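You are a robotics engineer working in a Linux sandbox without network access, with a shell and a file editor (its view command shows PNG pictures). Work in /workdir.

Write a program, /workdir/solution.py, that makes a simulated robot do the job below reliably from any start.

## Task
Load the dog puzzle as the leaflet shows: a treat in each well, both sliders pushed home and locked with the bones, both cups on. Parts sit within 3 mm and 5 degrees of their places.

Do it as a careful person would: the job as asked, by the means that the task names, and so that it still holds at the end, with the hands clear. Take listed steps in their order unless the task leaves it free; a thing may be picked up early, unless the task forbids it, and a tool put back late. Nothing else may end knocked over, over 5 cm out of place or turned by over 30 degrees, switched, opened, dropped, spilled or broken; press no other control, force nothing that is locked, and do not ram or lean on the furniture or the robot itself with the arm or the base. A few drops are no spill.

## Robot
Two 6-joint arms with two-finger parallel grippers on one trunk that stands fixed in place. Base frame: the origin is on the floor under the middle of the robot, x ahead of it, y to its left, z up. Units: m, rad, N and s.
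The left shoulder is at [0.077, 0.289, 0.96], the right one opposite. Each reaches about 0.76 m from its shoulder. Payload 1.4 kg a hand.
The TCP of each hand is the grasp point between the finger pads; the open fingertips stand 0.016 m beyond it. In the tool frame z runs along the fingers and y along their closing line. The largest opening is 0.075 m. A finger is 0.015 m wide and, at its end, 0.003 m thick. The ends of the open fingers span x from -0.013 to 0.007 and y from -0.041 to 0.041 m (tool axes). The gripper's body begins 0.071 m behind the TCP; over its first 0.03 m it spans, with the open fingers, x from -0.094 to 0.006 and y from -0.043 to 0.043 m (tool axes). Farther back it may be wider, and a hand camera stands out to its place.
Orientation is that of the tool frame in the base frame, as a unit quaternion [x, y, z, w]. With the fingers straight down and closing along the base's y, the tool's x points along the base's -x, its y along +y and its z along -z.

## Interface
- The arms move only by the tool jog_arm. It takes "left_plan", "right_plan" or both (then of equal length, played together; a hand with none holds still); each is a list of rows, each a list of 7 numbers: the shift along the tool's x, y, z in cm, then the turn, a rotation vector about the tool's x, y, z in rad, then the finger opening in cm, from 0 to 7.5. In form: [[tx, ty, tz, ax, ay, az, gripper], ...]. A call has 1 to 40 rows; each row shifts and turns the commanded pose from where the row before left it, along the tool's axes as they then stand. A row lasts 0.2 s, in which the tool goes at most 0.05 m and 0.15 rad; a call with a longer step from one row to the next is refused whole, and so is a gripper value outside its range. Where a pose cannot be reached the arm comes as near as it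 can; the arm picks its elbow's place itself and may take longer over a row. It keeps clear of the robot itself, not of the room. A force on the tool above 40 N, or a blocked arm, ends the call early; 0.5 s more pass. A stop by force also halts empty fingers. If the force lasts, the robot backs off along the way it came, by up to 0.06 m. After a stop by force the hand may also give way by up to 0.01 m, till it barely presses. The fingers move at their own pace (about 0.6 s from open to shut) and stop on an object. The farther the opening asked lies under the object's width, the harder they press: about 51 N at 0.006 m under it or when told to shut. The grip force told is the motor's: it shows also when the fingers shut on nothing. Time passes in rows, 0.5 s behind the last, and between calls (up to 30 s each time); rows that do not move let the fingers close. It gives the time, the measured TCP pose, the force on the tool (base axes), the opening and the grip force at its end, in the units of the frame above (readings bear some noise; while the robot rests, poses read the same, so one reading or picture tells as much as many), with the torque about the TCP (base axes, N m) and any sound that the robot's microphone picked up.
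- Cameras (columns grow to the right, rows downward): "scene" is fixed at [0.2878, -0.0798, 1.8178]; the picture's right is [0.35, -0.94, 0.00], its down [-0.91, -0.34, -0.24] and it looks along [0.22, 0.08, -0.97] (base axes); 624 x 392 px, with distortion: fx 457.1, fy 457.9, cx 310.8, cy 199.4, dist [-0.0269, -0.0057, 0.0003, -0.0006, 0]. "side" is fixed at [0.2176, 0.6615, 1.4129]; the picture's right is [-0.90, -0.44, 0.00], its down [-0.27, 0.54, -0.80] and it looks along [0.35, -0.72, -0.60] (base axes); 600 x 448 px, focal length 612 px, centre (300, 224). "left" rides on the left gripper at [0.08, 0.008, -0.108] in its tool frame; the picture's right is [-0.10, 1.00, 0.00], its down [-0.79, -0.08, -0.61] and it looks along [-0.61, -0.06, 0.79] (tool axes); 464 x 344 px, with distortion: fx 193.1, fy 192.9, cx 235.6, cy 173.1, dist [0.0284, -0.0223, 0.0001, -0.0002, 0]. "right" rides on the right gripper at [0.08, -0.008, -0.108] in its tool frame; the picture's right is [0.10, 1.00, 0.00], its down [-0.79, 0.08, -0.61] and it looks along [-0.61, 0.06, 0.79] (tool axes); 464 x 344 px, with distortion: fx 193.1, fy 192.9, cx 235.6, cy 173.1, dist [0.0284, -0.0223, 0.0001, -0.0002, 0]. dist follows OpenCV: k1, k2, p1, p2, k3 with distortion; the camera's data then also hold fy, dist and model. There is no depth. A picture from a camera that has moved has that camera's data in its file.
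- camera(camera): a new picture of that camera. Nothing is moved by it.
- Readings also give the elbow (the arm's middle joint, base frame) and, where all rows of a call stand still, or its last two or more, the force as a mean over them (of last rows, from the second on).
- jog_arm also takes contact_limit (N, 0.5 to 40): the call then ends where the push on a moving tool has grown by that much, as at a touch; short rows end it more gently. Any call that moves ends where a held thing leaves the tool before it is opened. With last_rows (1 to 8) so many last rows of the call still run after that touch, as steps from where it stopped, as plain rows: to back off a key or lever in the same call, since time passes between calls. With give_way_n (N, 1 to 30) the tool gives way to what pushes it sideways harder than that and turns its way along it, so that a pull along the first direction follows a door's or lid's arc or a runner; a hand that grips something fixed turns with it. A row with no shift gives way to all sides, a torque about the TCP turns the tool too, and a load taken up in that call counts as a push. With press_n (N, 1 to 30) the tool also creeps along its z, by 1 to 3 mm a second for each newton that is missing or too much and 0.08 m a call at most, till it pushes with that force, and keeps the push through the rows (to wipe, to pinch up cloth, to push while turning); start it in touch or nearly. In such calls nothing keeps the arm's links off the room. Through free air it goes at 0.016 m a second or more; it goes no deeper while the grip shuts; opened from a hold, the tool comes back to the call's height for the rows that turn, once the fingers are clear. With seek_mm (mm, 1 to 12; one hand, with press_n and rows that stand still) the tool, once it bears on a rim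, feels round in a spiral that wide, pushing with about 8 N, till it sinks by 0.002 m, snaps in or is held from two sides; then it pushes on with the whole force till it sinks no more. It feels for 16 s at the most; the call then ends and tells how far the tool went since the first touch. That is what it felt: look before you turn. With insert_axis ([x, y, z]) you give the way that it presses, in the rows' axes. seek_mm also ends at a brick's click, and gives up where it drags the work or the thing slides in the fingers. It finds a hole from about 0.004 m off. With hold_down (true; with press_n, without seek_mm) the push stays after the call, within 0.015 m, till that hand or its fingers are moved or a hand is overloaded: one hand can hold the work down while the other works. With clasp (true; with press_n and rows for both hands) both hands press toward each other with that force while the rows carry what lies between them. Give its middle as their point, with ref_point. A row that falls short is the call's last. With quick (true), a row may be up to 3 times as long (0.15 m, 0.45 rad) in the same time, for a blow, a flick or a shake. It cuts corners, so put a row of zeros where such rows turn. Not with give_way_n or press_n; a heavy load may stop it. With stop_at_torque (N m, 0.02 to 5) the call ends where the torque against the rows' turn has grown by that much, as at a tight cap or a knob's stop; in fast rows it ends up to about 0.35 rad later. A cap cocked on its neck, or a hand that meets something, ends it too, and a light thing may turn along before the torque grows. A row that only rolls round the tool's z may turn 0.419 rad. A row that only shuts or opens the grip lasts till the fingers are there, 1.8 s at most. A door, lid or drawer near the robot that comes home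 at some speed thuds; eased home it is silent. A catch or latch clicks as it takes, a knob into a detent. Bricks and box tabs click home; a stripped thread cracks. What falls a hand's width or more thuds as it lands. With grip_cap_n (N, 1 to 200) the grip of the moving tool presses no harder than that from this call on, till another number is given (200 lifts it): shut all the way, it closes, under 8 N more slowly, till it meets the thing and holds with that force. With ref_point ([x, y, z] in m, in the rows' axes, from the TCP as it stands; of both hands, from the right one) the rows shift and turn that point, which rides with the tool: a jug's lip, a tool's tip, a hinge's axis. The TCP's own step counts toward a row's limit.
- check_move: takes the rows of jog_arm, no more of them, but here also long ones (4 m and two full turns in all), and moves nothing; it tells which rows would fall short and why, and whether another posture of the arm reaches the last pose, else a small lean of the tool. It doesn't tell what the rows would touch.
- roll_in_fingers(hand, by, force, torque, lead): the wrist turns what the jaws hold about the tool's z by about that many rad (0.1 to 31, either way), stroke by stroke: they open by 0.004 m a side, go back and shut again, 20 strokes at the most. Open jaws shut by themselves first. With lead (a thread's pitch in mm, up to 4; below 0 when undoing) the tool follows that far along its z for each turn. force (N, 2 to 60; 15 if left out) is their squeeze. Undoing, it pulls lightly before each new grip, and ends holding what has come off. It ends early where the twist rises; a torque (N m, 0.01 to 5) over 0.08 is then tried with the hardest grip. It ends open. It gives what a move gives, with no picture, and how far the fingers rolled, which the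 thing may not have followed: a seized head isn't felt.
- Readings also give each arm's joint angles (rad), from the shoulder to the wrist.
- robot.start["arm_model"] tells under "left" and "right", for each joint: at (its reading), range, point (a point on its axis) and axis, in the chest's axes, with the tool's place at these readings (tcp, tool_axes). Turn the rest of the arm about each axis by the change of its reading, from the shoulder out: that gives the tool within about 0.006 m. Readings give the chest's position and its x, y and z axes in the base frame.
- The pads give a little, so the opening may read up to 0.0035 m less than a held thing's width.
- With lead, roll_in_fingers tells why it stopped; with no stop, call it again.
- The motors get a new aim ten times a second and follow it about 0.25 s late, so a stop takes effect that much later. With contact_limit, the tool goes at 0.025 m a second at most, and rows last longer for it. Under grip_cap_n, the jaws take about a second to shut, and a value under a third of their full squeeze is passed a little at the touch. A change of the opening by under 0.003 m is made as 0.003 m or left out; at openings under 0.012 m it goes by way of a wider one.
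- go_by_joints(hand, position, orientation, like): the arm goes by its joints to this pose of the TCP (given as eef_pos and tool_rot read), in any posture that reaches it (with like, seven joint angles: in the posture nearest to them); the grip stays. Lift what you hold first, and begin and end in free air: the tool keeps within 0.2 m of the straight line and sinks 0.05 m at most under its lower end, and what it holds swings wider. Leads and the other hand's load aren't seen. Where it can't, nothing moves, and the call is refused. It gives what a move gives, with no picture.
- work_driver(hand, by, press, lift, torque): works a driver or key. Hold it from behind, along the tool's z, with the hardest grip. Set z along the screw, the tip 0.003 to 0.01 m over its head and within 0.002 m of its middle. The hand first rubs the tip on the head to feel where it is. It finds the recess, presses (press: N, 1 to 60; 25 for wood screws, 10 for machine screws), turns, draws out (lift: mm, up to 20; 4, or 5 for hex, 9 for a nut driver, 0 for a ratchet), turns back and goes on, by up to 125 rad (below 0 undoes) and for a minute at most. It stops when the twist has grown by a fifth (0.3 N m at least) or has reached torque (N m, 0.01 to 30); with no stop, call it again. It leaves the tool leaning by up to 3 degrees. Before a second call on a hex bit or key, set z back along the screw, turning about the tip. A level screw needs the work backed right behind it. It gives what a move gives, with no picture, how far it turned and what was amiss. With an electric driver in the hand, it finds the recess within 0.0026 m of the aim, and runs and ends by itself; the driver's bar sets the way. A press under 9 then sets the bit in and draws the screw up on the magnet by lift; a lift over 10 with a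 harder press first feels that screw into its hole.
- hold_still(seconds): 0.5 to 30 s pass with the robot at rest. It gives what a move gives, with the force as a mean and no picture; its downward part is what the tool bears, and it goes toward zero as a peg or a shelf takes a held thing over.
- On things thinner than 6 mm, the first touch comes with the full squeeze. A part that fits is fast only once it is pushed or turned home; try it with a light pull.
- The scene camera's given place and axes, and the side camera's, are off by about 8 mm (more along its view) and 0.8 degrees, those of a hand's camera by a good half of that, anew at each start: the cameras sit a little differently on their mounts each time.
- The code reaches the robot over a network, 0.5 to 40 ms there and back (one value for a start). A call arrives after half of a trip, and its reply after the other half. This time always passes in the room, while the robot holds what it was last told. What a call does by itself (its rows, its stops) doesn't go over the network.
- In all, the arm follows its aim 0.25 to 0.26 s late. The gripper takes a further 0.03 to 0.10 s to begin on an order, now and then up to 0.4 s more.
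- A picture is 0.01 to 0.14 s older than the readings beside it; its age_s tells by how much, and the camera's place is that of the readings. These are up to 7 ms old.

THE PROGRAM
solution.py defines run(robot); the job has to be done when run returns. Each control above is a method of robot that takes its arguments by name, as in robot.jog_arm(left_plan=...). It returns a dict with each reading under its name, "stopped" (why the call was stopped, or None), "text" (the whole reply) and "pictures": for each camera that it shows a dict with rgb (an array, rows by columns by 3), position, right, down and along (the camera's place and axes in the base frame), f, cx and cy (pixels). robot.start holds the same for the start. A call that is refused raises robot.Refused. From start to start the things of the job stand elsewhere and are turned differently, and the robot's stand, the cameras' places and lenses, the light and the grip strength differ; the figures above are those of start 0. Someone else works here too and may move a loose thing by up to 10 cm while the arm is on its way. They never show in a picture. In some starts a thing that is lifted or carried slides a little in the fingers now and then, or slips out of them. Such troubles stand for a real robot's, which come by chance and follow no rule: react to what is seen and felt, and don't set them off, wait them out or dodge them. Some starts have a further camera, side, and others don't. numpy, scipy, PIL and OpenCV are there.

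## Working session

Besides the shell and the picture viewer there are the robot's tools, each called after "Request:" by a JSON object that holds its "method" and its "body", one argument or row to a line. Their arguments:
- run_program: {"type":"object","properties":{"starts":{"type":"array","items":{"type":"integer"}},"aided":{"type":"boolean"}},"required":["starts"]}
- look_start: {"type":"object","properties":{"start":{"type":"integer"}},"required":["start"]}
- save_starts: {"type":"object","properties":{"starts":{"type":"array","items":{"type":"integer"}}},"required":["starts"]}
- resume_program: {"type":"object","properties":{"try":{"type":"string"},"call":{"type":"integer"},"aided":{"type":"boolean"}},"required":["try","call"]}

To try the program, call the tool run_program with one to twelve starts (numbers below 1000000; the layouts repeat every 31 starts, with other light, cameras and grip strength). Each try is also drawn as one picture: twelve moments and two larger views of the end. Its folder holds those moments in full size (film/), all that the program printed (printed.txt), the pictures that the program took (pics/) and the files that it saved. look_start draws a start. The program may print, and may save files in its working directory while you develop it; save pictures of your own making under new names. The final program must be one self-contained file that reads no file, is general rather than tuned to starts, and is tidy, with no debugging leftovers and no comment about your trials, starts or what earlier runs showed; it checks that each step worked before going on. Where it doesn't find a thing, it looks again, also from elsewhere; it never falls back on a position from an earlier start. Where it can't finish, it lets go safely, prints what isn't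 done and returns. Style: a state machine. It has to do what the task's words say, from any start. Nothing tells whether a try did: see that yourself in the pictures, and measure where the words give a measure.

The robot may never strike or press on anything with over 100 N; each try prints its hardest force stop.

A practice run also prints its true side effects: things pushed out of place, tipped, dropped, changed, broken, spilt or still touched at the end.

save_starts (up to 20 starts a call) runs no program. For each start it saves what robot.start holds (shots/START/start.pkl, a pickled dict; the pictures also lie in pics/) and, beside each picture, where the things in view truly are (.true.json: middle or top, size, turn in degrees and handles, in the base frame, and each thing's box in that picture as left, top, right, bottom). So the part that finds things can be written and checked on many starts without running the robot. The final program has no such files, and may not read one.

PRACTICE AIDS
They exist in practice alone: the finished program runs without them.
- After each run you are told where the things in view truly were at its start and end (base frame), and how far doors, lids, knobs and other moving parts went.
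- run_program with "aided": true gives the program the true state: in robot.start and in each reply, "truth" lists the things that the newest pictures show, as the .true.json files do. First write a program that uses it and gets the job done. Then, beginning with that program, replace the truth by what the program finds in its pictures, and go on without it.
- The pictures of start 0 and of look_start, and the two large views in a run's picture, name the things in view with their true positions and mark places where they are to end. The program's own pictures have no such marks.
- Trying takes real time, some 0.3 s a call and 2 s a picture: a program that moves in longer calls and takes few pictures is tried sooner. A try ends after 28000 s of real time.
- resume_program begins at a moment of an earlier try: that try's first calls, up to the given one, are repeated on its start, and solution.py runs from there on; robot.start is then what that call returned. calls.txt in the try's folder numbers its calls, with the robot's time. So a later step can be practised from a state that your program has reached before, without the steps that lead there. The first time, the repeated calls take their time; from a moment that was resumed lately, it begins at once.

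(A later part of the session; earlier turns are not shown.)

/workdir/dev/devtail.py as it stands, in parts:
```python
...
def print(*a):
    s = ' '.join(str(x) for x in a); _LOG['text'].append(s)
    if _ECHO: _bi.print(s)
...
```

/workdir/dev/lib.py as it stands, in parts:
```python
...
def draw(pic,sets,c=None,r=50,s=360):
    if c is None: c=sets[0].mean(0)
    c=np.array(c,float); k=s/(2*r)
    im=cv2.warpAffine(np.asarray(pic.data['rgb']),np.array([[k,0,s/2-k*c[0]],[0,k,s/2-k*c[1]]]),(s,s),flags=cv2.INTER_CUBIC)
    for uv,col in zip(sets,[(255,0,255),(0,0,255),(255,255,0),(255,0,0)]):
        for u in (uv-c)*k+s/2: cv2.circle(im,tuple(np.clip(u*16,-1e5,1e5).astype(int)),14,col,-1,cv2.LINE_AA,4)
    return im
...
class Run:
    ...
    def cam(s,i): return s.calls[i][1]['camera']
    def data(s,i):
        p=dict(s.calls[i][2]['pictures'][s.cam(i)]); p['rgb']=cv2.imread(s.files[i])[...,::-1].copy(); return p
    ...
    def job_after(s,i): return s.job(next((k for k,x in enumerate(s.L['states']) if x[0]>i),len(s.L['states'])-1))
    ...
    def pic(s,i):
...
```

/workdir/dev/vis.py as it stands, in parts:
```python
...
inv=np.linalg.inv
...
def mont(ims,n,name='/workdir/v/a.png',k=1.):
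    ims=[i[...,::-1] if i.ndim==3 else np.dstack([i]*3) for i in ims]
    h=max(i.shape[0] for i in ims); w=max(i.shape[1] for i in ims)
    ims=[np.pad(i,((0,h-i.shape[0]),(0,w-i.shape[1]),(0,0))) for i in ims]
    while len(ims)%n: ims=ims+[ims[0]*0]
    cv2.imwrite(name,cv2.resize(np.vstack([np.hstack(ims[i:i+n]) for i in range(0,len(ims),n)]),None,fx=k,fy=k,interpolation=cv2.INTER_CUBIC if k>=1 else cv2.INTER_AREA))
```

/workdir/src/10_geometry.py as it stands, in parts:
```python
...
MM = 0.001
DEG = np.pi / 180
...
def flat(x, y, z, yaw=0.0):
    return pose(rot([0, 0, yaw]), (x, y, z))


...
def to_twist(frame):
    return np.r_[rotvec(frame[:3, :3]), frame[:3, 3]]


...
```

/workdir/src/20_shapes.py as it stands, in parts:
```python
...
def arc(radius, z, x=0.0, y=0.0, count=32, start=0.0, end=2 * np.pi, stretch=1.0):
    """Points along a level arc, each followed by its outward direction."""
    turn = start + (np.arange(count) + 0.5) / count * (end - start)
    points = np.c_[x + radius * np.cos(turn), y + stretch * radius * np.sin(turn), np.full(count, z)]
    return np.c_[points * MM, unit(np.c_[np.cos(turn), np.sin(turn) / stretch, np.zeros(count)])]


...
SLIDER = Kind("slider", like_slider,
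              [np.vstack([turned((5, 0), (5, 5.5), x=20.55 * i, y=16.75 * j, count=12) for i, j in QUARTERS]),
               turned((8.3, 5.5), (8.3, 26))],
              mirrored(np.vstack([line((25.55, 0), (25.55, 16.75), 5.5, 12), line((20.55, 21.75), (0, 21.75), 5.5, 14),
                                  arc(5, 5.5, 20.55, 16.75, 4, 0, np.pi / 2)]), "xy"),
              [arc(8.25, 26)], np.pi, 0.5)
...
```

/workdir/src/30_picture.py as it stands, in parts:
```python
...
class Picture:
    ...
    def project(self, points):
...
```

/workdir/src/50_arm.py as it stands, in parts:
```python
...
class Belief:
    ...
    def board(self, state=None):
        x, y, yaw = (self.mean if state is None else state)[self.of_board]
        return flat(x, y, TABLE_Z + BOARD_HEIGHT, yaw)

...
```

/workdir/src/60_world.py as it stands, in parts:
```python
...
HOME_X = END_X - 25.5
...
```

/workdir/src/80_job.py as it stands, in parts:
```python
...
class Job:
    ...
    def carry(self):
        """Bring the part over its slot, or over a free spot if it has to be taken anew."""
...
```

```bash
cd /workdir && cat dev/devtail.py dev/lib.py dev/ed.py dev/sum.sh dev/lg.sh dev/s.py dev/tr.py build.sh
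```

```text
# ======== DEV ONLY
import pickle as _pk, time as _time, traceback as _tb, builtins as _bi, io as _io
np.set_printoptions(linewidth=200, suppress=True, precision=1)
_LOG = dict(calls=[], fits=[], states=[], text=[])
_ECHO = False
def print(*a):
    s = ' '.join(str(x) for x in a); _LOG['text'].append(s)
    if _ECHO: _bi.print(s)
class _Rec:
    def __init__(s, r): s.r = r; s.start = r.start; s.Refused = r.Refused; s.npic = 0; s.clock = 0
    def __getattr__(s, name):
        f = getattr(s.r, name)
        def g(**k):
            o = f(**k); d = dict(o); d.pop('text', None) if 'press_n' not in k and not o.get('stopped') else None
            s.clock = o.get('clock', s.clock)
            if d.get('pictures'):
                s.npic += 1
                d['pictures'] = {n: {**p, 'rgb': cv2.imencode('.webp', np.asarray(p['rgb']), [cv2.IMWRITE_WEBP_QUALITY, 101])[1] if _KEEP else None} for n, p in d['pictures'].items()}
            _LOG['calls'].append((name, k, d))
            if o.get('stopped'): print('  !! stopped', o['stopped'])
            return o
        return g
_KEEP = False
def _snap(job):
    r = job.robot; job.robot = None
    for a in job.arms: a.robot = None; a.reply = {k: v for k, v in a.reply.items() if k not in ('pictures', 'truth', 'text')}
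    f = _io.BytesIO(); P = _pk.Pickler(f); G = {id(globals()[n]): n for n in ('TREAT','SLIDER','BONE','CUP','Job','Arm','Belief','World','Thing','Slot','Plan')}
    try: return _flatten(job, {})
    finally:
        job.robot = r
        for a in job.arms: a.robot = r
def _flatten(o, memo):
    if isinstance(o, Kind): return ('K', o.name)
    if isinstance(o, (Job, Arm, Belief, World, Thing, Slot, Plan, Lag)):
        if id(o) in memo: return ('R', id(o))
        memo[id(o)] = 1
        return ('O', type(o).__name__, id(o), {k: _flatten(v, memo) for k, v in vars(o).items()})
    if isinstance(o, list): return ('L', [_flatten(v, memo) for v in o])
    if isinstance(o, Counter): return ('C', {k.name: v for k, v in o.items()}, 'C')
    if isinstance(o, np.ndarray): return ('V', o.astype(np.float16) if o.size > 10000 else o.astype(np.float32) if o.size > 5000 else o.copy())
    return ('V', o)
def _restore(t, memo):
    if t[0] == 'K': return next(k for k in KINDS if k.name == t[1])
    if t[0] == 'R': return memo[t[1]]
    if t[0] == 'C': return Counter({State[k]: v for k, v in t[1].items()})
    if t[0] == 'L': return [_restore(v, memo) for v in t[1]]
    if t[0] == 'V': return t[1].astype(float) if isinstance(t[1], np.ndarray) and t[1].dtype.kind == 'f' else t[1]
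    o = memo[t[2]] = object.__new__(globals()[t[1]])
    for k, v in t[3].items(): setattr(o, k, _restore(v, memo))
    return o
def _wrap_state(name):
    f = getattr(Job, name)
    def g(s):
        import zlib
        _LOG['states'].append((len(_LOG['calls']), name, zlib.compress(_pk.dumps(_snap(s)), 1)))
        print(f'[{len(_LOG["states"])-1}] call {len(_LOG["calls"])} t={s.robot.clock:.0f} {name.upper()}')
        o = f(s)
        if name in ('choose', 'approach') and s.plan is not None and o in (State.APPROACH, State.GRASP):
            p = s.plan; T = p.thing.pose @ p.grasp
            print(f'    plan {p.cost:.1f} {p.arm.side} {p.thing.kind.name} {p.thing.pose[:3,3]*1000} tilt {np.degrees(np.arccos(min(1,-T[2,2]))):.0f} yaw {np.degrees(yaw_of(T))%360-180:.0f} w {p.width*1000:.0f}', 'ASIDE' if p.aside else '')
        if name == 'carry': print('    to', s.slot.name if s.slot else s.target[:3, 3] * 1000)
        if name == 'survey' and o is State.CHOOSE:
            print('    board', s.belief.board()[:2, 3] * 1000, round(yaw_of(s.belief.board()) / DEG, 1), 'tray', None if s.world.tray is None else s.world.tray[:2, 3] * 1000, ' '.join(f'{t.kind.name[0]}({t.pose[0,3]*1000:.0f},{t.pose[1,3]*1000:.0f}){t.score:.2f}' for t in s.world.loose))
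        return o
    setattr(Job, name, g)
for _s in State:
    if _s is not State.DONE: _wrap_state(_s.name.lower())
def _wrap_fit(name):
    f = globals()[name]
    def g(picture, *a, **k):
        o = f(picture, *a, **k); kind = a[0].name if isinstance(a[0], Kind) else name[4:]
        _LOG['fits'].append((len(_LOG['calls']) - 1, kind, a[1] if isinstance(a[0], Kind) else a[0], o.seen.astype(np.float32), o.agree, o.share, picture.camera, o.merit))
        return o
    globals()[name] = g
for _n in ('fit_board', 'fit_part', 'fit_fingers'): _wrap_fit(_n)
_look = Job.look
def _look2(s):
    A = s.arm; before = (A.pose() @ A.lens(), s.belief.board()); n = len(_LOG['fits']); p = _look(s)
    F = [f for f in _LOG['fits'][n:] if f[1] == 'board']; f = max(F, key=lambda f: f[4]) if F else None
    if s.board_seen:
        d = to_twist(inv(inv(before[1]) @ before[0]) @ inv(s.belief.board()) @ p.camera)
        print(f'    pic {len(_LOG["calls"])-1} board {f[4]} {f[5]:.2f} jump {norm(d[:3])/DEG:.2f}deg {norm(d[3:])/MM:.1f}mm' + (f' BOARD MOVED {apart(before[1], s.belief.board())[0]/MM:.0f}' if apart(before[1], s.belief.board())[0] > .003 else ''))
    else: print(f'    pic {len(_LOG["calls"])-1} no board' + (f' ({f[4]} {f[5]:.2f})' if f else ''))
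    return p
Job.look = _look2
_UN = np.repeat([DEG, MM], 3)
_ch = Job.check_hold
def _ch2(s, p):
    b = s.held; n = len(_LOG['fits']); _ch(s, p); F = _LOG['fits'][n:]; f = max(F, key=lambda f: f[7])
    t = f'    held {f[4]} m{f[7]:.2f} n{len(F)} {to_twist(shift(-PAD) @ s.held @ inv(b) @ shift(PAD)) / _UN}'
    if s.slot is not None and s.target is not None:
        o = to_twist(inv(s.target) @ inv(s.belief.board()) @ s.arm.pose() @ s.held) / _UN
        if norm(o[3:]) < 30: t += f' off {o}'
    print(t)
Job.check_hold = _ch2
_tr = World.track
def _tr2(s, p, t, *a):
    b = t.pose; n = len(_LOG['fits']); o = _tr(s, p, t, *a); F = _LOG['fits'][n:]
    if F: f = max(F, key=lambda f: f[7]); print(f'    track {t.kind.name} {b[:2,3]*1000} {"ok" if o else "NO"} {f[4]} m{f[7]:.2f} n{len(F)} {(t.pose-b)[:3,3]*1000} tilt {tilt_of(t.pose)/DEG:.1f}')
    return o
World.track = _tr2
_fs = World.find_in_slot
def _fs2(s, p, slot):
    m, part = _fs(s, p, slot); e = inv(s.belief.board() @ slot.home) @ p.camera
    print(f'    inslot {slot.name} m{m:.2f} {to_twist(inv(slot.home) @ part) / _UN} seats {slot.seats(part)} slant {np.degrees(np.arccos(unit(e[:3,3])[2])):.0f}'); return m, part
World.find_in_slot = _fs2
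_grip = Arm.grip
def _grip2(s, *a, **k):
    _grip(s, *a, **k); print(f'    grip {s.opening*1000:.1f} -> {s.read("opening")*1000:.1f} F {s.read("gripper_force")}')
Arm.grip = _grip2
_follow = Arm.follow
def _follow2(s, path, *a, **k):
    goal = s.pose(joints=path[-1]); _follow(s, path, *a, **k); d = s.pose()
    print(f'    move {s.side[0]} to {goal[:3,3]*1000} err {(d-goal)[:3,3]*1000} {apart(d,goal)[1]/DEG:.2f}deg F {s.read("force")} op {s.read("opening")*1000:.1f}')
Arm.follow = _follow2
def _verdict(r):
    T = r.camera(camera='scene').get('truth')
    if not T: return
    b = next(t for t in T if 'board' in t['name']); B = flat(*b['centre'][:2], .774, b['yaw'] * DEG); out = []; bad = 0
    for sl in board_slots():
        C = [(norm((carry(inv(B), t['centre']) - sl.home[:3, 3])[:2]) / MM, t) for t in T if sl.kind.name in t['name']]
        if sl.kind is TREAT: continue
        d, t = min(C, key=lambda c: c[0]) if C else (999, None)
        if t is None: out.append(sl.kind.name[0] + '?'); bad += 1; continue
        dz = t['foot_top_z'][0] / MM - 774 - sl.home[2, 3] / MM; yaw = wrap(t['yaw'] * DEG - yaw_of(B), np.pi) / DEG if sl.kind.period else 0
        ok = d < 2.5 and abs(dz) < 1.6 and t['tilt'] < 3 and abs(yaw) < 4.1; bad += not ok
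        out.append(f'{sl.kind.name[0]}{d:.0f}/{yaw:.0f}' + ('' if ok else f'!z{dz:.0f}t{t["tilt"]}'))
    print('END truth', 'OK' if not bad else 'BAD', ' '.join(out))
_RESUME = None
_SKIP = ()
def run(robot):
    t0 = _time.process_time(); r = _Rec(robot)
    _LOG['start'] = {**robot.start, 'pictures': {n: {**p, 'rgb': np.asarray(p['rgb'])[::8, ::8].copy()} for n, p in robot.start.get('pictures', {}).items()}}
    try:
        if _RESUME:
            import zlib, base64
            job = _restore(_pk.loads(zlib.decompress(base64.b64decode(_RESUME[1]))), {}); job.robot = r
            for a in job.arms: a.robot = r
            job.run(State[_RESUME[0].upper()])
        else:
            job = Job(r)
            for sl in job.world.slots: sl.done = sl.kind.name in _SKIP
            job.run()
        for a in job.arms: print(a.side, (a.errors() * 1000).round(1).tolist(), a.lag.terms * 1000)
    except Exception:
        print(_tb.format_exc())
    finally:
        try: _verdict(r)
        except Exception: print(_tb.format_exc())
        print(f'END cpu {_time.process_time()-t0:.0f}s clock {r.clock} calls {len(_LOG["calls"])} pics {r.npic}')
        if not _ECHO:
            open('log.txt', 'w').write('\n'.join(_LOG['text'])); _pk.dump(_LOG, open('log.pkl', 'wb'))
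            _bi.print('\n'.join(t for t in _LOG['text'] if t.startswith(('END', 'Not', 'The', 'Trace')) or 'early' in t)[-500:])
import glob,pickle,sys,os,time
for _f in sorted(glob.glob('/workdir/src/*.py')): exec(compile(open(_f).read(),_f,'exec'))
np.set_printoptions(linewidth=200,suppress=True,precision=2)
from vis import mont,pics
def shot(i): return pickle.load(open(f'/workdir/shots/{i}/start.pkl','rb'))
def draw(pic,sets,c=None,r=50,s=360):
    if c is None: c=sets[0].mean(0)
    c=np.array(c,float); k=s/(2*r)
    im=cv2.warpAffine(np.asarray(pic.data['rgb']),np.array([[k,0,s/2-k*c[0]],[0,k,s/2-k*c[1]]]),(s,s),flags=cv2.INTER_CUBIC)
    for uv,col in zip(sets,[(255,0,255),(0,0,255),(255,255,0),(255,0,0)]):
        for u in (uv-c)*k+s/2: cv2.circle(im,tuple(np.clip(u*16,-1e5,1e5).astype(int)),14,col,-1,cv2.LINE_AA,4)
    return im
import zlib
_t=open('/workdir/dev/devtail.py').read()
exec(_t[_t.index('def _restore'):_t.index('def _wrap_state')])
def U(o,h):
    s=-1 if h=='left' else 1; u=np.array(o[h+'_joint angles'])[[0,1,3,4,5,6]]; return np.array([s*u[0],u[1],u[2],u[3],s*(u[4]-np.pi/2),s*u[5]])
class Run:
    def __init__(s,name):
        s.dir=sorted(glob.glob(f'/workdir/runs/{name}*'))[0]; s.L=pickle.load(open(s.dir+'/log.pkl','rb')); s.calls=s.L['calls']; s.fits=s.L['fits']
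        idx=[i for i,c in enumerate(s.calls) if c[0]=='camera']
        files=[f for f in sorted(glob.glob(s.dir+'/pics/*.png'),key=lambda f:int(os.path.basename(f).split('_')[0])) if not os.path.basename(f).startswith('000')]
        s.files=dict(zip(idx,files[-len(idx):])); s.idx=idx
    def cam(s,i): return s.calls[i][1]['camera']
    def data(s,i):
        p=dict(s.calls[i][2]['pictures'][s.cam(i)]); p['rgb']=cv2.imread(s.files[i])[...,::-1].copy(); return p
    def job(s,k): return _restore(pickle.loads(zlib.decompress(s.L['states'][k][2])),{})
    def job_after(s,i): return s.job(next((k for k,x in enumerate(s.L['states']) if x[0]>i),len(s.L['states'])-1))
    def reply(s,i): return next(c[2] for c in s.calls[i::-1] if c[0]!='camera')
    def pic(s,i):
        p=Picture(s.data(i)); j=s.job_after(i); c=s.cam(i)
        if c in('left','right'):
            a=j.arms[c=='right']; a.joints=U(s.reply(i),c); p.camera=a.pose()@a.lens(); p.lens=a.lens()
            F=[f for f in s.fits if f[0]==i and f[1]!='fingers' and f[1]!='board']
            if F: p.camera=F[-1][6]
            p.blockers=[planes_of(x)@a.lens() for x in hand_pieces(s.reply(i)[c+'_opening'])]
        elif j.scene_camera is not None and c=='scene': p.camera=j.scene_camera
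        return p
    def show(s,i,kinds=None,c=None,r=None,size=464,last=False):
        p=s.pic(i); K={k.name:k for k in KINDS}; sets=[]
        F=[f for f in s.fits if f[0]==i and f[1] in K and (kinds is None or f[1] in kinds)]
        if last: F=F[-1:]
        for f in F:
            k=K[f[1]]; pts=np.vstack([k.rims[::2,:3],silhouette(p,f[3],k.pieces)[0][::3]]); sets.append((p.project(carry(f[3],pts)),f))
        if r: im=draw(p,[np.vstack([x for x,f in sets])] if sets else [],c if c is not None else sets[-1][0].mean(0) if sets else (235,190),r,size)
        else:
            im=p.data['rgb'].copy()
            for uv,f in sets:
                for u in uv: cv2.circle(im,tuple(np.clip(u*16,-1e5,1e5).astype(int)),8,(255,0,255),-1,cv2.LINE_AA,4)
                cv2.putText(im,f'{f[1][0]}{f[5]:.2f}',tuple(np.clip(uv.max(0),0,999).astype(int)),0,.35,(255,255,0))
        cv2.putText(im,f'{i}'+(f' {sets[-1][1][4]} {sets[-1][1][5]:.2f}' if r and sets else ''),(3,14),0,.5,(255,255,255),1,cv2.LINE_AA); return im
    def motions(s):
        out=[]; aim={}; base={h:shift(.06,y,.96) for h,y in(('left',.3),('right',-.3))}; q={}
        rd=U
        for i,(n,k,o) in enumerate(s.calls):
            if n=='go_by_joints':
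                h=k['hand']; aim[h]=pose(Rotation.from_quat(k['orientation']).as_matrix(),k['position']); q[h]=rd(o,h)
            if n=='jog_arm':
                h='left' if 'left_plan' in k else 'right'
                if h not in aim: continue
                A=[inverse(inv(base[h])@aim[h])]
                for r in k[h+'_plan']: aim[h]=aim[h]@from_twist(np.r_[r[3:6],np.array(r[:3])/100]); A.append(inverse(inv(base[h])@aim[h]))
                out.append((i,h,np.array(A),q[h],rd(o,h),o)); q[h]=rd(o,h)
                if o['stopped'] or 'press_n' in k: del aim[h]
        return out
def setpic(d):
    p=Picture({**d['data'],'rgb':cv2.imread(d['file'])[...,::-1].copy()}); p.camera=d['camera']; p.blockers=d['blockers']; return p
KN={k.name:k for k in KINDS}
def tpose(t): return flat(*t['centre'][:2],t['foot_top_z'][0],t['yaw']*DEG)
import os; os.chdir('/workdir')
def sub(f,a,b,n=1):
    f=next('src/'+x for x in os.listdir('src') if x.startswith(f)) if f.isdigit() else f
    s=open(f).read(); assert a in s,(f,a); open(f,'w').write(s.replace(a,b) if n==0 else s.replace(a,b,n))
#!/bin/sh
# sum.sh run [from to]: one line per CHOOSE
f=$(ls -d /workdir/runs/$1*|head -1)/log.txt
awk -v a=${2:-0} -v b=${3:-9999} '/^\[[0-9]+\]/{n=substr($1,2)+0} n>=a&&n<=b' $f | grep "^\[\|plan\|  to \|early\|inslot\|MOVED" | sed 's/^\[\([0-9]*\)\] call \([0-9]*\) t=[0-9]* \(...\).*/|\1\3/; s/  */ /g; s/\[ /[/g; s/ inslot [a-z ]* m/ m/; s/seats //; s/ slant.*//; s/\(-\?\)0\. /0 /g; s/ 74[04]\. *\]/]/; s/ tilt / t/; s/ yaw / y/; s/ plan//; s/ pic.*BOARD/ BOARD/; s/ ended early//; s/right/R/; s/left/L/' | tr -d '\n' | sed 's/|\([0-9]*CHO\)/\n\1/g; s/|[0-9]*\(LIF\|REL\|CAR\|SET\)/ \1/g' | cut -c1-330; echo
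#!/bin/sh
# lg.sh run from to : log between state numbers, without moves unless 4th arg
f=$(ls -d /workdir/runs/$1*|head -1)/log.txt
awk -v a=$2 -v b=$3 '/^\[[0-9]+\]/{n=substr($1,2)+0} n>=a&&n<=b' $f | ( [ -n "$4" ] && cat || grep -v "^    move" ) | sed 's/^    / /; s/  */ /g; s/\[ /[/g; s/ \]/]/g' | cut -c1-200
# s.py run i,j,k [r] : pictures with their fits
from lib import *
R=Run(sys.argv[1]); I=[int(x) for x in sys.argv[2].split(',')]; r=int(sys.argv[3]) if len(sys.argv)>3 else 0
def one(i):
    im=R.data(i)['rgb']
    if r: im=cv2.resize(im[max(0,195-r):195+r,max(0,235-r):235+r],(330,330),interpolation=cv2.INTER_CUBIC)
    im=np.ascontiguousarray(im); cv2.putText(im,str(i),(3,14),0,.5,(255,255,255),1); return im
mont([one(i) for i in I],4 if r else 3)
# tr.py run from to kind : truth of that kind (board frame) per hand picture, nearest to the hand
from lib import *
R=Run(sys.argv[1]); a,b=int(sys.argv[2]),int(sys.argv[3]); B=None
for i in R.idx:
    T=R.calls[i][2].get('truth') or []
    for t in T:
        if 'board' in t['name']: B=flat(*t['centre'][:2],.774,t['yaw']*DEG)
    if not a<=i<=b or R.cam(i)=='scene': continue
    e=np.array(R.reply(i)[R.cam(i)+'_eef_pos']); C=[t for t in T if sys.argv[4] in t['name']]
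    if not C: print(i,'-'); continue
    t=min(C,key=lambda t:norm(t['centre']-e))
    print(i,'base',np.array(t['centre'])*1000,'board',(carry(inv(B),np.array(t['centre']))*1000).round(1),'yaw %.0f'%(wrap(t['yaw']*DEG-yaw_of(B),np.pi)/DEG),'tilt',t['tilt'],'foot %.0f'%(t['foot_top_z'][0]*1000-774))
#!/bin/sh
# build.sh [dev]
cd /workdir
cat src/*.py > solution.py
[ "$1" = dev ] && cat dev/devtail.py >> solution.py
python3 -m py_compile solution.py; rm -rf __pycache__; wc -l solution.py
```

View /workdir/start0/pics/000_scene.png

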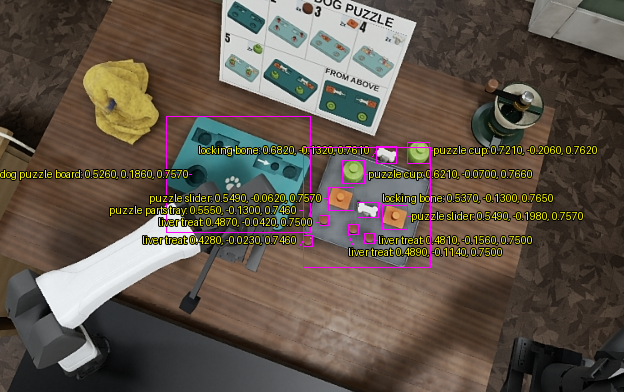

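```bash
cd /workdir/dev && ./lg.sh 013_start0 114 126 m | cut -c1-170 | head -70; ls ../runs/013_start0 ../runs/013_start0/film; cat vis.py | head -40
```

```text
[114] call 312 t=642 GRASP
 grip 61.0 -> 60.2 F 0.1
 move l to [298.8 44.4 787.9] err [0.5 -1.5 0.7] 0.32deg F [0.4, 0.7, 0.7] op 60.2
 pic 316 no board
 track bone [298.9 39.6] ok 147 m0.63 n1 [1.6 -0.2 -0.] tilt 0.0
 move l to [300.5 44.2 787.9] err [1.8 0.2 0.5] 0.22deg F [-0.3, 0.3, 0.5] op 60.2
 move l to [299.6 44.1 787.7] err [-0.2 0.1 -0.3] 0.11deg F [0.8, 0.7, 0.2] op 60.2
 pic 319 no board
 track bone [300.6 39.4] ok 155 m0.60 n1 [-0.6 -0.7 -0.] tilt 0.0
 grip 0.0 -> 43.2 F 34.3
[115] call 322 t=654 LIFT
 move l to [298.5 44.8 853.1] err [1.1 0.8 -1.2] 0.54deg F [0.4, 0.1, -0.9] op 43.2
 pic 323 no board
 held 100 m0.38 n18 [-0. 0.3 -0. -0.5 0.2 0.]
[116] call 324 t=656 CARRY
 !! stopped stopped in row 8 (left hand): the held thing left the tool; the commanded pose is now the measured one
carry ended early: stopped in row 8 (left hand): the held thing left the tool; the commanded pose is now the measured one
[117] call 325 t=659 RECOVER
[118] call 325 t=659 LIFT
 pic 326 board 361 0.79 jump 0.13deg 0.3mm
lift ended early: the fingers are empty
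[119] call 327 t=660 RECOVER
[120] call 327 t=660 SURVEY
 move l to [277.1 439.3 955.6] err [-0.8 0.1 0.1] 0.46deg F [1.5, 0.7, 0.8] op 0.0
 board [521.5 186.] -93.1 tray [550. -130.] b(674,-131)0.81 c(615,-69)0.71 c(714,-205)0.67 b(313,107)0.59 t(799,-62)0.69 t(804,56)0.67
[121] call 329 t=666 CHOOSE
 plan 4.9 left bone [312.8 107.2 740.] tilt 14 yaw 50 w 45 
[122] call 329 t=666 APPROACH
 move l to [309.8 103.6 830.7] err [-2.2 0.8 -0.8] 0.42deg F [0.1, 0.5, 0.7] op 74.9
 pic 330 board 141 0.68 jump 0.15deg 0.6mm
 track bone [312.8 107.2] NO 60 m0.06 n12 [0. 0. 0.] tilt 0.0
[123] call 331 t=673 SURVEY
 move l to [277.1 439.5 956.] err [-2. -0. -0.3] 0.16deg F [-1.8, -2.3, -2.0] op 74.9
 board [521.5 186.] -93.1 tray [550. -130.] b(674,-131)0.81 c(615,-69)0.71 c(714,-205)0.67 b(313,107)0.60 t(799,-62)0.69 t(802,56)0.68 t(410,586)0.51
[124] call 333 t=678 CHOOSE
 plan 14.5 right bone [674.4 -131.2 740.] tilt 42 yaw -10 w 45 
[125] call 333 t=678 APPROACH
 move r to [666.3 -129.8 829.2] err [-1.1 2.8 0.7] 0.42deg F [-2.8, -1.0, 0.5] op 74.9
 pic 334 no board
 track bone [674.4 -131.2] ok 141 m0.57 n1 [0.7 -0.7 -0.1] tilt 0.0
 track cup [615.2 -68.8] ok 141 m0.64 n1 [1. -1.4 -0.] tilt 0.0
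 track cup [714.4 -204.8] ok 142 m0.66 n1 [1.3 -1.8 -0.] tilt 0.0
 plan 14.3 right bone [675.1 -131.9 739.9] tilt 42 yaw -6 w 45 
[126] call 335 t=688 GRASP
 grip 61.0 -> 61.1 F 0.0
 move r to [666.9 -131. 786.2] err [-1.8 0.6 0.8] 0.20deg F [0.6, -0.6, 0.8] op 61.1
 pic 337 no board
 track bone [675.1 -131.9] ok 148 m0.40 n12 [2. -0.7 0.1] tilt 0.0
 move r to [668.9 -131.6 786.3] err [-1.4 0.6 -1.3] 0.21deg F [0.3, -0.1, 0.6] op 61.1
 move r to [669.6 -132. 786.9] err [-1.8 -0.1 -2.7] 0.25deg F [1.0, 0.2, 0.4] op 61.1
 move r to [670.2 -131.8 787.9] err [0.1 -1. 0.9] 0.29deg F [2.6, 2.4, -0.3] op 61.1
 move r to [669.5 -131.2 786.9] err [-3. 1.1 -2.] 0.37deg F [-3.7, 0.2, 0.6] op 61.1
 pic 342 no board
 track bone [677. -132.7] ok 145 m0.43 n12 [-4.2 0.3 -0.1] tilt 0.0
 move r to [664.8 -130.9 786.2] err [-0.5 0.5 -0.7] 0.24deg F [0.6, -0.2, 0.5] op 61.1
 pic 344 no board
 track bone [672.8 -132.4] ok 139 m0.46 n12 [-1.6 0.6 0.] tilt 0.0
 move r to [663.3 -130. 786.2] err [-1.4 0.9 -0.3] 0.17deg F [-1.7, -0.6, -0.9] op 61.1
 move r to [664. -130.4 786.4] err [-1.3 0.6 -0.1] 0.23deg F [-0.6, -0.1, 1.6] op 61.1
 grip 0.0 -> 43.8 F 33.5
../runs/013_start0:
calls.txt
film
film.png
log.pkl
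log.txt
pics
printed.txt
solution.py

../runs/013_start0/film:
00_0s.png
01_40s.png
02_79s.png
03_136s.png
04_193s.png
05_278s.png
06_403s.png
07_557s.png
08_678s.png
09_816s.png
10_962s.png
11_1021s.png
import numpy as np, cv2, pickle
from scipy.spatial.transform import Rotation as Rot
from scipy.optimize import least_squares
from scipy import ndimage as ni
def pose(R,p):
    T=np.eye(4); T[:3,:3]=R; T[:3,3]=p; return T
def rv(v): return cv2.Rodrigues(np.array(v,float))[0]
def logR(R): return Rot.from_matrix(R).as_rotvec()
inv=np.linalg.inv
def camT(p):
    R=np.c_[p['right'],p['down'],p['along']]; u,_,v=np.linalg.svd(R); return pose(u@v,p['position'])
def projc(p,Q):
    x=Q[...,0]/Q[...,2]; y=Q[...,1]/Q[...,2]
    k1,k2,p1,p2,k3=p.get('dist',np.zeros(5)); r=np.minimum(x*x+y*y,2.8); s=1+k1*r+k2*r*r+k3*r**3
    return np.stack([(x*s+2*p1*x*y+p2*(r+2*x*x))*p['f']+p['cx'],(y*s+p1*(r+2*y*y)+2*p2*x*y)*p.get('fy',p['f'])+p['cy']],-1)
def ap(T,P): return P@T[:3,:3].T+T[:3,3]
def pics(run):
    L=pickle.load(open(run+'/log.pkl','rb')); out=[]; last=None
    for t,c,o in L:
        if t.startswith('pic'):
            n=list(o['pictures'])[0]; p=dict(o['pictures'][n]); p['name']=n; p['tag']=t; p['state']=last; p['cmd']=c; p['truth']=o.get('truth'); out.append(p)
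        else: last=o
    return out
def mont(ims,n,name='/workdir/v/a.png',k=1.):
    ims=[i[...,::-1] if i.ndim==3 else np.dstack([i]*3) for i in ims]
    h=max(i.shape[0] for i in ims); w=max(i.shape[1] for i in ims)
    ims=[np.pad(i,((0,h-i.shape[0]),(0,w-i.shape[1]),(0,0))) for i in ims]
    while len(ims)%n: ims=ims+[ims[0]*0]
    cv2.imwrite(name,cv2.resize(np.vstack([np.hstack(ims[i:i+n]) for i in range(0,len(ims),n)]),None,fx=k,fy=k,interpolation=cv2.INTER_CUBIC if k>=1 else cv2.INTER_AREA))
```

```bash
cd /workdir/dev && cat > z1.py <<'E'
from lib import *
R=Run('013_start0')
ims=[]
for i in (326,330):
    ims.append(R.data(i)['rgb'])
    for t in R.calls[i][2].get('truth') or []:
        if 'bone' in t['name']: print(i,t)
s=R.data(328)['rgb']; print(s.shape)
p=R.pic(328); c=p.project(carry(inv(p.camera),np.array([.321,.111,.757])));print(c)
ims.append(draw(p,[],c,35,344))
R=Run('012_start2'); print([ (i,R.cam(i)) for i in R.idx][-20:])
mont(ims,3)
E
python3 z1.py; grep -n "bone" ../runs/011_start2/log.txt | tail -22 | cut -c1-150
```

```text
326 {'name': 'locking bone', 'centre': [0.321, 0.111, 0.757], 'size': [0.044, 0.023, 0.042], 'yaw': -41.0, 'tilt': 66, 'foot_top_z': [0.728, 0.786]}
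326 {'name': 'locking bone', 'centre': [0.682, -0.132, 0.761], 'size': [0.044, 0.023, 0.042], 'yaw': -96.0, 'tilt': 0, 'foot_top_z': [0.74, 0.782]}
330 {'name': 'locking bone', 'centre': [0.321, 0.111, 0.757], 'size': [0.044, 0.023, 0.042], 'yaw': -41.0, 'tilt': 66, 'foot_top_z': [0.728, 0.786]}
330 {'name': 'locking bone', 'centre': [0.682, -0.132, 0.761], 'size': [0.044, 0.023, 0.042], 'yaw': -96.0, 'tilt': 0, 'foot_top_z': [0.74, 0.782]}
(392, 624, 3)
[238.11 262.38]
35:    track bone [484. -32.] ok 69 m0.74 n1 [-1.2  1.1  0. ] tilt 0.0
149:    track bone [482.8 -30.9] ok 115 m0.67 n1 [-0.2  0.7 -0. ] tilt 0.0
233:    track bone [482.6 -30.1] ok 155 m0.71 n1 [ 0.7 -0.1 -0. ] tilt 0.0
305:    track bone [483.3 -30.3] ok 135 m0.73 n1 [-1.1  0.6 -0. ] tilt 0.0
361:    track bone [482.2 -29.7] ok 152 m0.77 n1 [ 0.7 -1.3  0. ] tilt 0.0
454:    plan 4.6 left bone [482.9 -31.  744. ] tilt 21 yaw -0 w 45 
458:    track bone [482.9 -31. ] ok 152 m0.77 n1 [ 0.2  0.1 -0. ] tilt 0.0
461:    plan 4.1 left bone [483.1 -30.9 744. ] tilt 21 yaw -0 w 45 
466:    track bone [483.1 -30.9] ok 149 m0.53 n1 [-0.8 -0.1 -0. ] tilt 0.0
477:    to right bone
495:    inslot right bone m0.71 [ 0.   0.   0.7 -0.4 -0.4 -0. ] seats True slant 29
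497:    plan 11.0 right bone [ 656.8 -105.6  740. ] tilt 42 yaw 40 w 45 
502:    track bone [ 656.8 -105.6] ok 148 m0.56 n1 [ 3.2  1.2 -0. ] tilt 0.0
505:    plan 11.0 right bone [ 660.  -104.4  740. ] tilt 42 yaw 37 w 45 
510:    track bone [ 660.  -104.4] NO 85 m0.07 n12 [0. 0. 0.] tilt 0.0
511:grasp ended early: the bone is not between the fingers
518:    plan 12.4 right bone [687.2 -96.  740. ] tilt 42 yaw 30 w 45 
522:    track bone [687.2 -96. ] NO 66 m0.06 n12 [0. 0. 0.] tilt 0.0
531:    track bone [687.2 -96. ] NO 65 m0.09 n12 [0. 0. 0.] tilt 0.0
534:    track bone [687.2 -96. ] NO 65 m0.09 n12 [0. 0. 0.] tilt 0.0
538:    track bone [687.2 -96. ] NO 59 m0.12 n12 [0. 0. 0.] tilt 0.0
621:Not done: left bone, left cup, right cupTraceback (most recent call last):
  File "/workdir/dev/z1.py", line 11, in <module>
    R=Run('012_start2'); print([ (i,R.cam(i)) for i in R.idx][-20:])
  File "/workdir/dev/lib.py", line 20, in __init__
    s.dir=sorted(glob.glob(f'/workdir/runs/{name}*'))[0]; s.L=pickle.load(open(s.dir+'/log.pkl','rb')); s.calls=s.L['calls']; s.fits=s.L['fits']
                                                                          ~~~~^^^^^^^^^^^^^^^^^^^^^^^
FileNotFoundError: [Errno 2] No such file or directory: '/workdir/runs/012_start2/log.pkl'
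```

View /workdir/v/a.png

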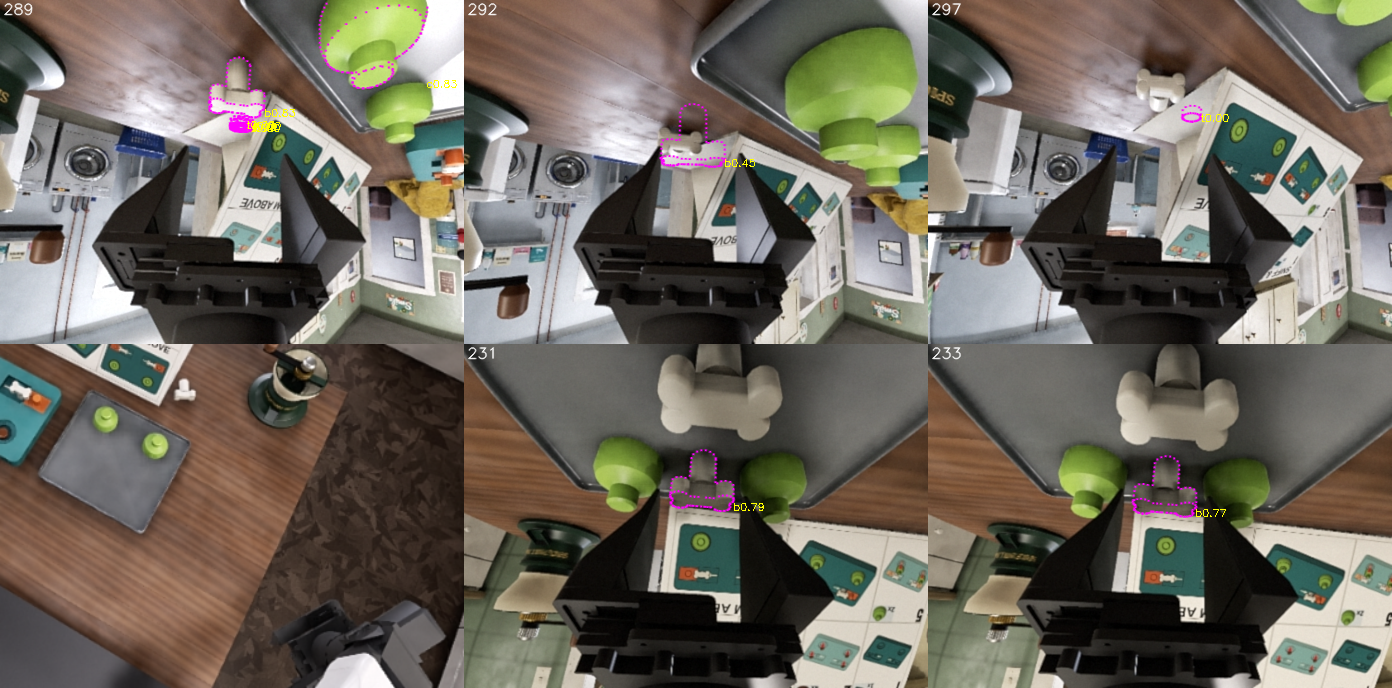

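```bash
cd /workdir/dev && sed -i "/012_start2/d" z1.py && python3 z1.py >/dev/null; cat > z2.py <<'E'
from lib import *
R=Run('011_start2')
print(R.dir)
E
ls -d ../runs/011_start2*; python3 - <<'E'
import pickle
L=pickle.load(open('/workdir/runs/011_start2/log.pkl','rb'))
last=None
for i,c in enumerate(L['calls']):
    for t in c[2].get('truth') or []:
        if 'bone' in t['name'] and t['centre'][0]>.64 and t!=last: print(i,t); last=t
E
```

```text
../runs/011_start2
../runs/011_start27
0 {'name': 'locking bone', 'centre': [0.664, -0.103, 0.761], 'size': [0.044, 0.023, 0.042], 'yaw': 126.0, 'tilt': 0, 'foot_top_z': [0.74, 0.782]}
291 {'name': 'locking bone', 'centre': [0.72, -0.085, 0.751], 'size': [0.044, 0.023, 0.042], 'yaw': 119.0, 'tilt': 87, 'foot_top_z': [0.738, 0.764]}
```

View /workdir/v/a.png

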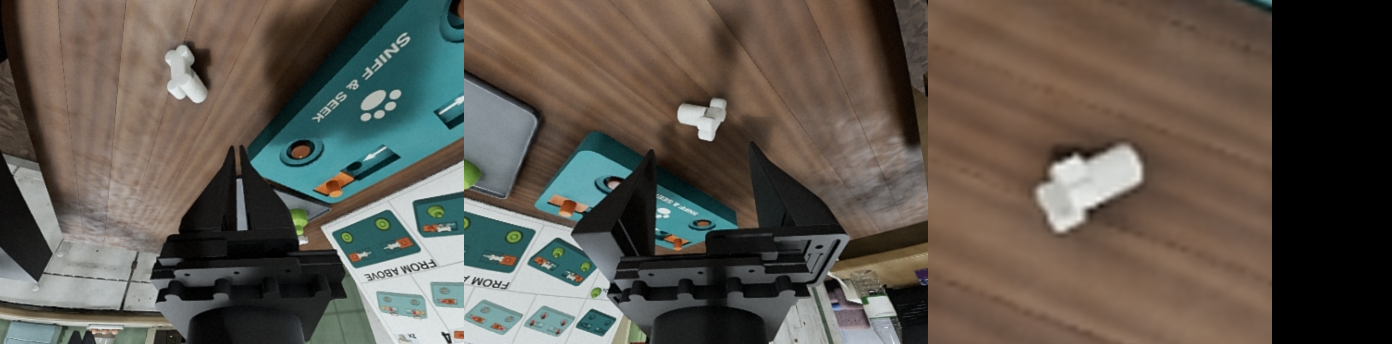

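```bash
cd /workdir/dev; grep -h -B2 "inslot.*slider" ../runs/01[13]_*/log.txt | grep inslot | sed 's/  */ /g; s/inslot//; s/slider//' | awk '{print}' | cut -c1-80 | pr -2 -t -w170; ./lg.sh 013_start14 72 75
```

```text
  right	 m0.80 [ 1.1 -0.7 -0.3 -55.9 0.6 0.2] seats True slant 40		       left  m0.61 [ 0. 0. -2.9 0.1 -0.2 -0. ] seats True slant 46
  right	 m0.77 [ 0. 0. -0. -0.1 -0.3 -0. ] seats True slant 31			       right  m0.77 [ 1.9 0.4 -1.1 1.7 -0.7 1.9] seats True slant 26
  left	m0.81 [ 0. 0. 0.4 57.7 0.9 0. ] seats True slant 31			       right  m0.69 [ 0. 0. 0.1 -58.2 0.7 -0. ] seats True slant 41
  left	m0.88 [ 2.8 -0. -0. -0.3 -0.2 2.1] seats True slant 31			       right  m0.86 [ 0. 0. -0.1 -0.2 -0.1 -0. ] seats True slant 31
  left	m0.74 [ 5.1 -0.8 -0.4 0.3 2. 0.3] seats False slant 31			       left  m0.82 [ 0. 0. 0. 57.9 0.8 0. ] seats True slant 28
  left	m0.55 [ 0. -0. 0.2 0. 0.1 0. ] seats True slant 25			       left  m0.86 [ 3.1 0.2 0.2 -0.2 0. 2. ] seats True slant 24
  right	 m0.63 [ 0. -0. 1.2 0. 0.2 -0. ] seats True slant 31			       left  m0.92 [ 3.1 -0.3 -1.1 -0.2 0. 2. ] seats True slant 24
  right	 m0.76 [ 0. 0. -0.3 -58.7 1. -0. ] seats True slant 38			       right  m0.85 [ 4.6 1.2 2. -0.6 1.8 0.6] seats False slant 31
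  right	 m0.86 [ 3.7 -0.7 -0.1 0.5 0.6 1.7] seats True slant 31			       right  m0.82 [ 3.2 -0.8 2.6 0.2 2. -0.5] seats True slant 31
  left	m0.80 [ 0. -0. 0.1 56.8 0.6 0. ] seats True slant 37			       right  m0.80 [ 3.8 0.8 1.9 -0.5 1.5 0.5] seats True slant 30
  left	m0.71 [-1.8 -0.1 -0.3 -0.1 -3.2 1.6] seats False slant 30		       right  m0.73 [ -0. -0.7 -0.6 -58.4 -0. -0.3] seats True slant 40
  left	m0.89 [-0.4 0.5 -0.1 0.7 -1.7 1.1] seats True slant 30			       right  m0.84 [ 0. 0. -0.4 0.3 0.1 -0. ] seats True slant 30
  left	m0.79 [ 0. 0. -0.1 58.3 0.5 0. ] seats True slant 38			       left  m0.91 [ 1.7 0.6 0. 57.7 0.5 -0.1] seats True slant 37
  left	m0.74 [-0. 0. -0.9 0.1 -0.9 0. ] seats True slant 32			       left  m0.82 [ 0. -0. 0.3 0.2 -0.6 -0. ] seats True slant 31
  right	 m0.63 [ 0. 0. -0.4 -57.8 0.7 -0. ] seats True slant 46			       left  m0.75 [ 0. -0. -1.1 0.4 -0.4 0. ] seats True slant 31
  right	 m0.55 [-0. -0. -0.1 0.1 -1.9 -0. ] seats True slant 38			       right  m0.84 [ 3.7 1.1 3.5 -0.3 1.1 0.9] seats True slant 31
  left	m0.86 [ 3.3 -0.8 -1.5 -0.1 -0.2 1.8] seats True slant 32		       left  m0.65 [-0. 0. 0.1 58.9 -0.5 -0. ] seats True slant 33
  right	 m0.56 [ 0. -0. -0.1 -0. -1.9 0. ] seats True slant 39			       left  m0.73 [-0. -0. -0.8 -0.1 1.3 -0. ] seats True slant 23
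  left	m0.85 [-0.5 1.4 -0.1 57.1 -0.8 -0.3] seats True slant 36		       right  m0.91 [ -2.3 -0.2 -0. -57.8 0.9 1.4] seats True slant 28
  left	m0.71 [ 0. -0. -0.5 -0.2 -0.9 0. ] seats True slant 25			       right  m0.84 [-0. 0. 0.2 -0.1 0. 0. ] seats True slant 23
  right	 m0.76 [ 0. -0. 0.7 -57.5 0.5 -0. ] seats True slant 23			       left  m0.51 [ 0. -0. -3.6 -1. 2. 0. ] seats True slant 32
  right	 m0.84 [ 0. 0. -1.2 0.2 0.9 0. ] seats True slant 25			       left  m0.68 [ 1.4 -0.2 0.1 -0.9 4.1 2.2] seats False slant 32
  left	m0.51 [-0. 0. 1.3 0.1 -0.4 0. ] seats True slant 31			       left  m0.51 [ 0. -0. -3.8 -1.1 2. -0. ] seats False slant 32
  right	 m0.71 [-0. 0. 1.9 0.7 0.9 0. ] seats True slant 25			       right  m0.94 [-3.7 0.5 -0.3 0. -0.7 2.1] seats True slant 23
  left	m0.90 [ 2.2 -0.4 -0.1 58.1 0.3 0.4] seats True slant 40			       right  m0.92 [ 1.1 -1. 0.5 -52.6 1.3 -1.8] seats True slant 42
  left	m0.75 [-0. -0. -3. -0.1 -0.7 -0. ] seats True slant 37			       right  m0.80 [ 0. -0. 0. 0.5 0.5 -0. ] seats True slant 37
  right	 m0.77 [ 1.9 0. -0.1 -57.3 0.7 -0.1] seats True slant 43		       left  m0.76 [-0. 0. 0.5 58.9 -0.6 -0. ] seats True slant 23
  right	 m0.64 [-0. -0. -0.2 0.2 -1.9 -0. ] seats True slant 37			       left  m0.91 [ 0. -0. -0.2 -0.7 -0.9 0. ] seats True slant 25
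  left	m0.75 [ 0. -0. 0.1 57.9 -0. 0. ] seats True slant 39			       left  m0.72 [-0. 0. -1.7 -1. -0.3 0. ] seats True slant 25
  left	m0.75 [-1.6 -0.2 -0.4 -0.3 -3.4 2. ] seats False slant 39		       right  m0.62 [-4.6 -0.4 -4.1 0.7 -0.5 -0.7] seats False slant 38
  left	m0.71 [-2.5 -2.5 -1.2 -1. -2.7 1.2] seats False slant 39		       right  m0.60 [ 0. -0. 0.8 -0.1 0.5 -0. ] seats True slant 38
  right	 m0.87 [ -2.7 0.8 0.3 -57.6 -0.2 -0.8] seats True slant 29		       right  m0.63 [ 0. 0. 0.4 -58.4 1.1 0. ] seats True slant 42
  right	 m0.82 [-0.8 1.2 0. 1.4 -0.6 2. ] seats True slant 26			       right  m0.81 [ 0. 0. 0.4 0.1 -1.7 0. ] seats True slant 38
  left	m0.62 [-0. 0. 0.4 55.3 -0.6 0. ] seats True slant 52			       left  m0.91 [ 2. -0.7 0.2 58.6 -0.2 0.1] seats True slant 31
  left	m0.60 [ 0. 0. 0.2 -0.4 2.3 -0. ] seats True slant 51			       left  m0.86 [ 0. -0. 0.1 0.2 -0.1 -0. ] seats True slant 31
  left	m0.57 [ 0. 0. -0.6 -0.4 2.3 -0. ] seats True slant 51			       left  m0.76 [ 0. -0. 2.4 -0.5 0.1 0. ] seats True slant 31
  left	m0.59 [-0. 0. -0.5 -0.1 -1.4 -0. ] seats True slant 45			       right  m0.62 [ 1.7 -2. 2.7 0.3 -0.1 -0.8] seats True slant 45
[72] call 198 t=428 INSPECT
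 pic 199 board 438 0.80 jump 0.10deg 0.3mm
 inslot left slider m0.75 [0. -0. 0.1 57.9 -0. 0.] seats True slant 39
[73] call 200 t=430 PUSH
 pic 201 board 391 0.80 jump 0.02deg 0.3mm
 grip 0.0 -> 0.0 F 0.0
[74] call 208 t=448 INSPECT
 pic 209 board 382 0.84 jump 0.09deg 0.4mm
 inslot left slider m0.75 [-1.6 -0.2 -0.4 -0.3 -3.4 2.] seats False slant 39
 pic 211 board 498 0.78 jump 0.11deg 0.9mm
 inslot left slider m0.71 [-2.5 -2.5 -1.2 -1. -2.7 1.2] seats False slant 39
[75] call 212 t=453 CHOOSE
 plan 2.4 left slider [584.7 245.8 766.] tilt 19 yaw -1 w 17 
```

```bash
cd /workdir/dev && cat > z3.py <<'E'
from lib import *
ims=[]
def one(run,i):
    R=Run(run); p=R.pic(i); j=R.job_after(i); B=j.belief.board(); p.board=B
    F=[f for f in R.fits if f[0]==i and f[1]=='slider']; f=max(F,key=lambda f:f[7])
    Fb=max([f for f in R.fits if f[0]==i and f[1]=='board'],key=lambda f:f[4])
    sb=Fb[3].astype(float)
    T=R.calls[i][2]['truth']; b=next(t for t in T if 'board' in t['name']); Bt=flat(*b['centre'][:2],.774,b['yaw']*DEG)
    loc=inv(sb)@f[3]
    t=min([t for t in T if 'slider' in t['name']],key=lambda t:norm(carry(inv(Bt),t['centre'])-loc[:3,3]))
    print(i,'truth',carry(inv(Bt),t['centre'])*1000,t['yaw']-b['yaw'],t['tilt'],t['foot_top_z'],t['size'],'fit',to_twist(loc)/np.repeat([DEG,MM],3))
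    home=sb@flat(np.sign(loc[0,3])*HOME_X*MM,.046,-.010)
    pts=np.vstack([SLIDER.rims[:,:3],arc(8.3,5.5)[:,:3]])
    c=p.project(carry(home,np.array([0,0,.012])))
    ims.append(draw(p,[],c,60,460)); ims.append(draw(p,[p.project(carry(f[3],pts)),p.project(carry(home,pts))],c,60,460))
one('013_start14',209); one('013_start14',211)
R=Run('013_start6'); I=[i for i in R.idx if any(f[0]==i and f[1]=='slider' for f in R.fits)]; print(I)
one('013_start6',I[-3])
mont(ims[0::2]+ims[1::2],3)
E
python3 z3.py
```

```text
209 truth [-113.   47.    3.] 180.0 0 [0.764, 0.79] [0.051, 0.044, 0.026] fit [  -1.6    -0.21   -0.44 -113.09   42.63   -8.12]
211 truth [-113.   47.    3.] 180.0 0 [0.764, 0.79] [0.051, 0.044, 0.026] fit [  -2.53   -2.52   -1.17 -113.84   43.25   -8.76]
[29, 37, 138, 177, 195, 198, 202, 205, 207, 212, 216, 227, 230, 234, 236, 238, 242, 244, 251, 254, 258, 260, 262, 265, 270, 274, 285, 486, 496, 498, 501]
496 truth [-113.31   45.28    3.  ] -180.0 0 [0.764, 0.79] [0.051, 0.044, 0.026] fit [   1.4    -0.16    0.11 -113.59   50.15   -7.65]
```

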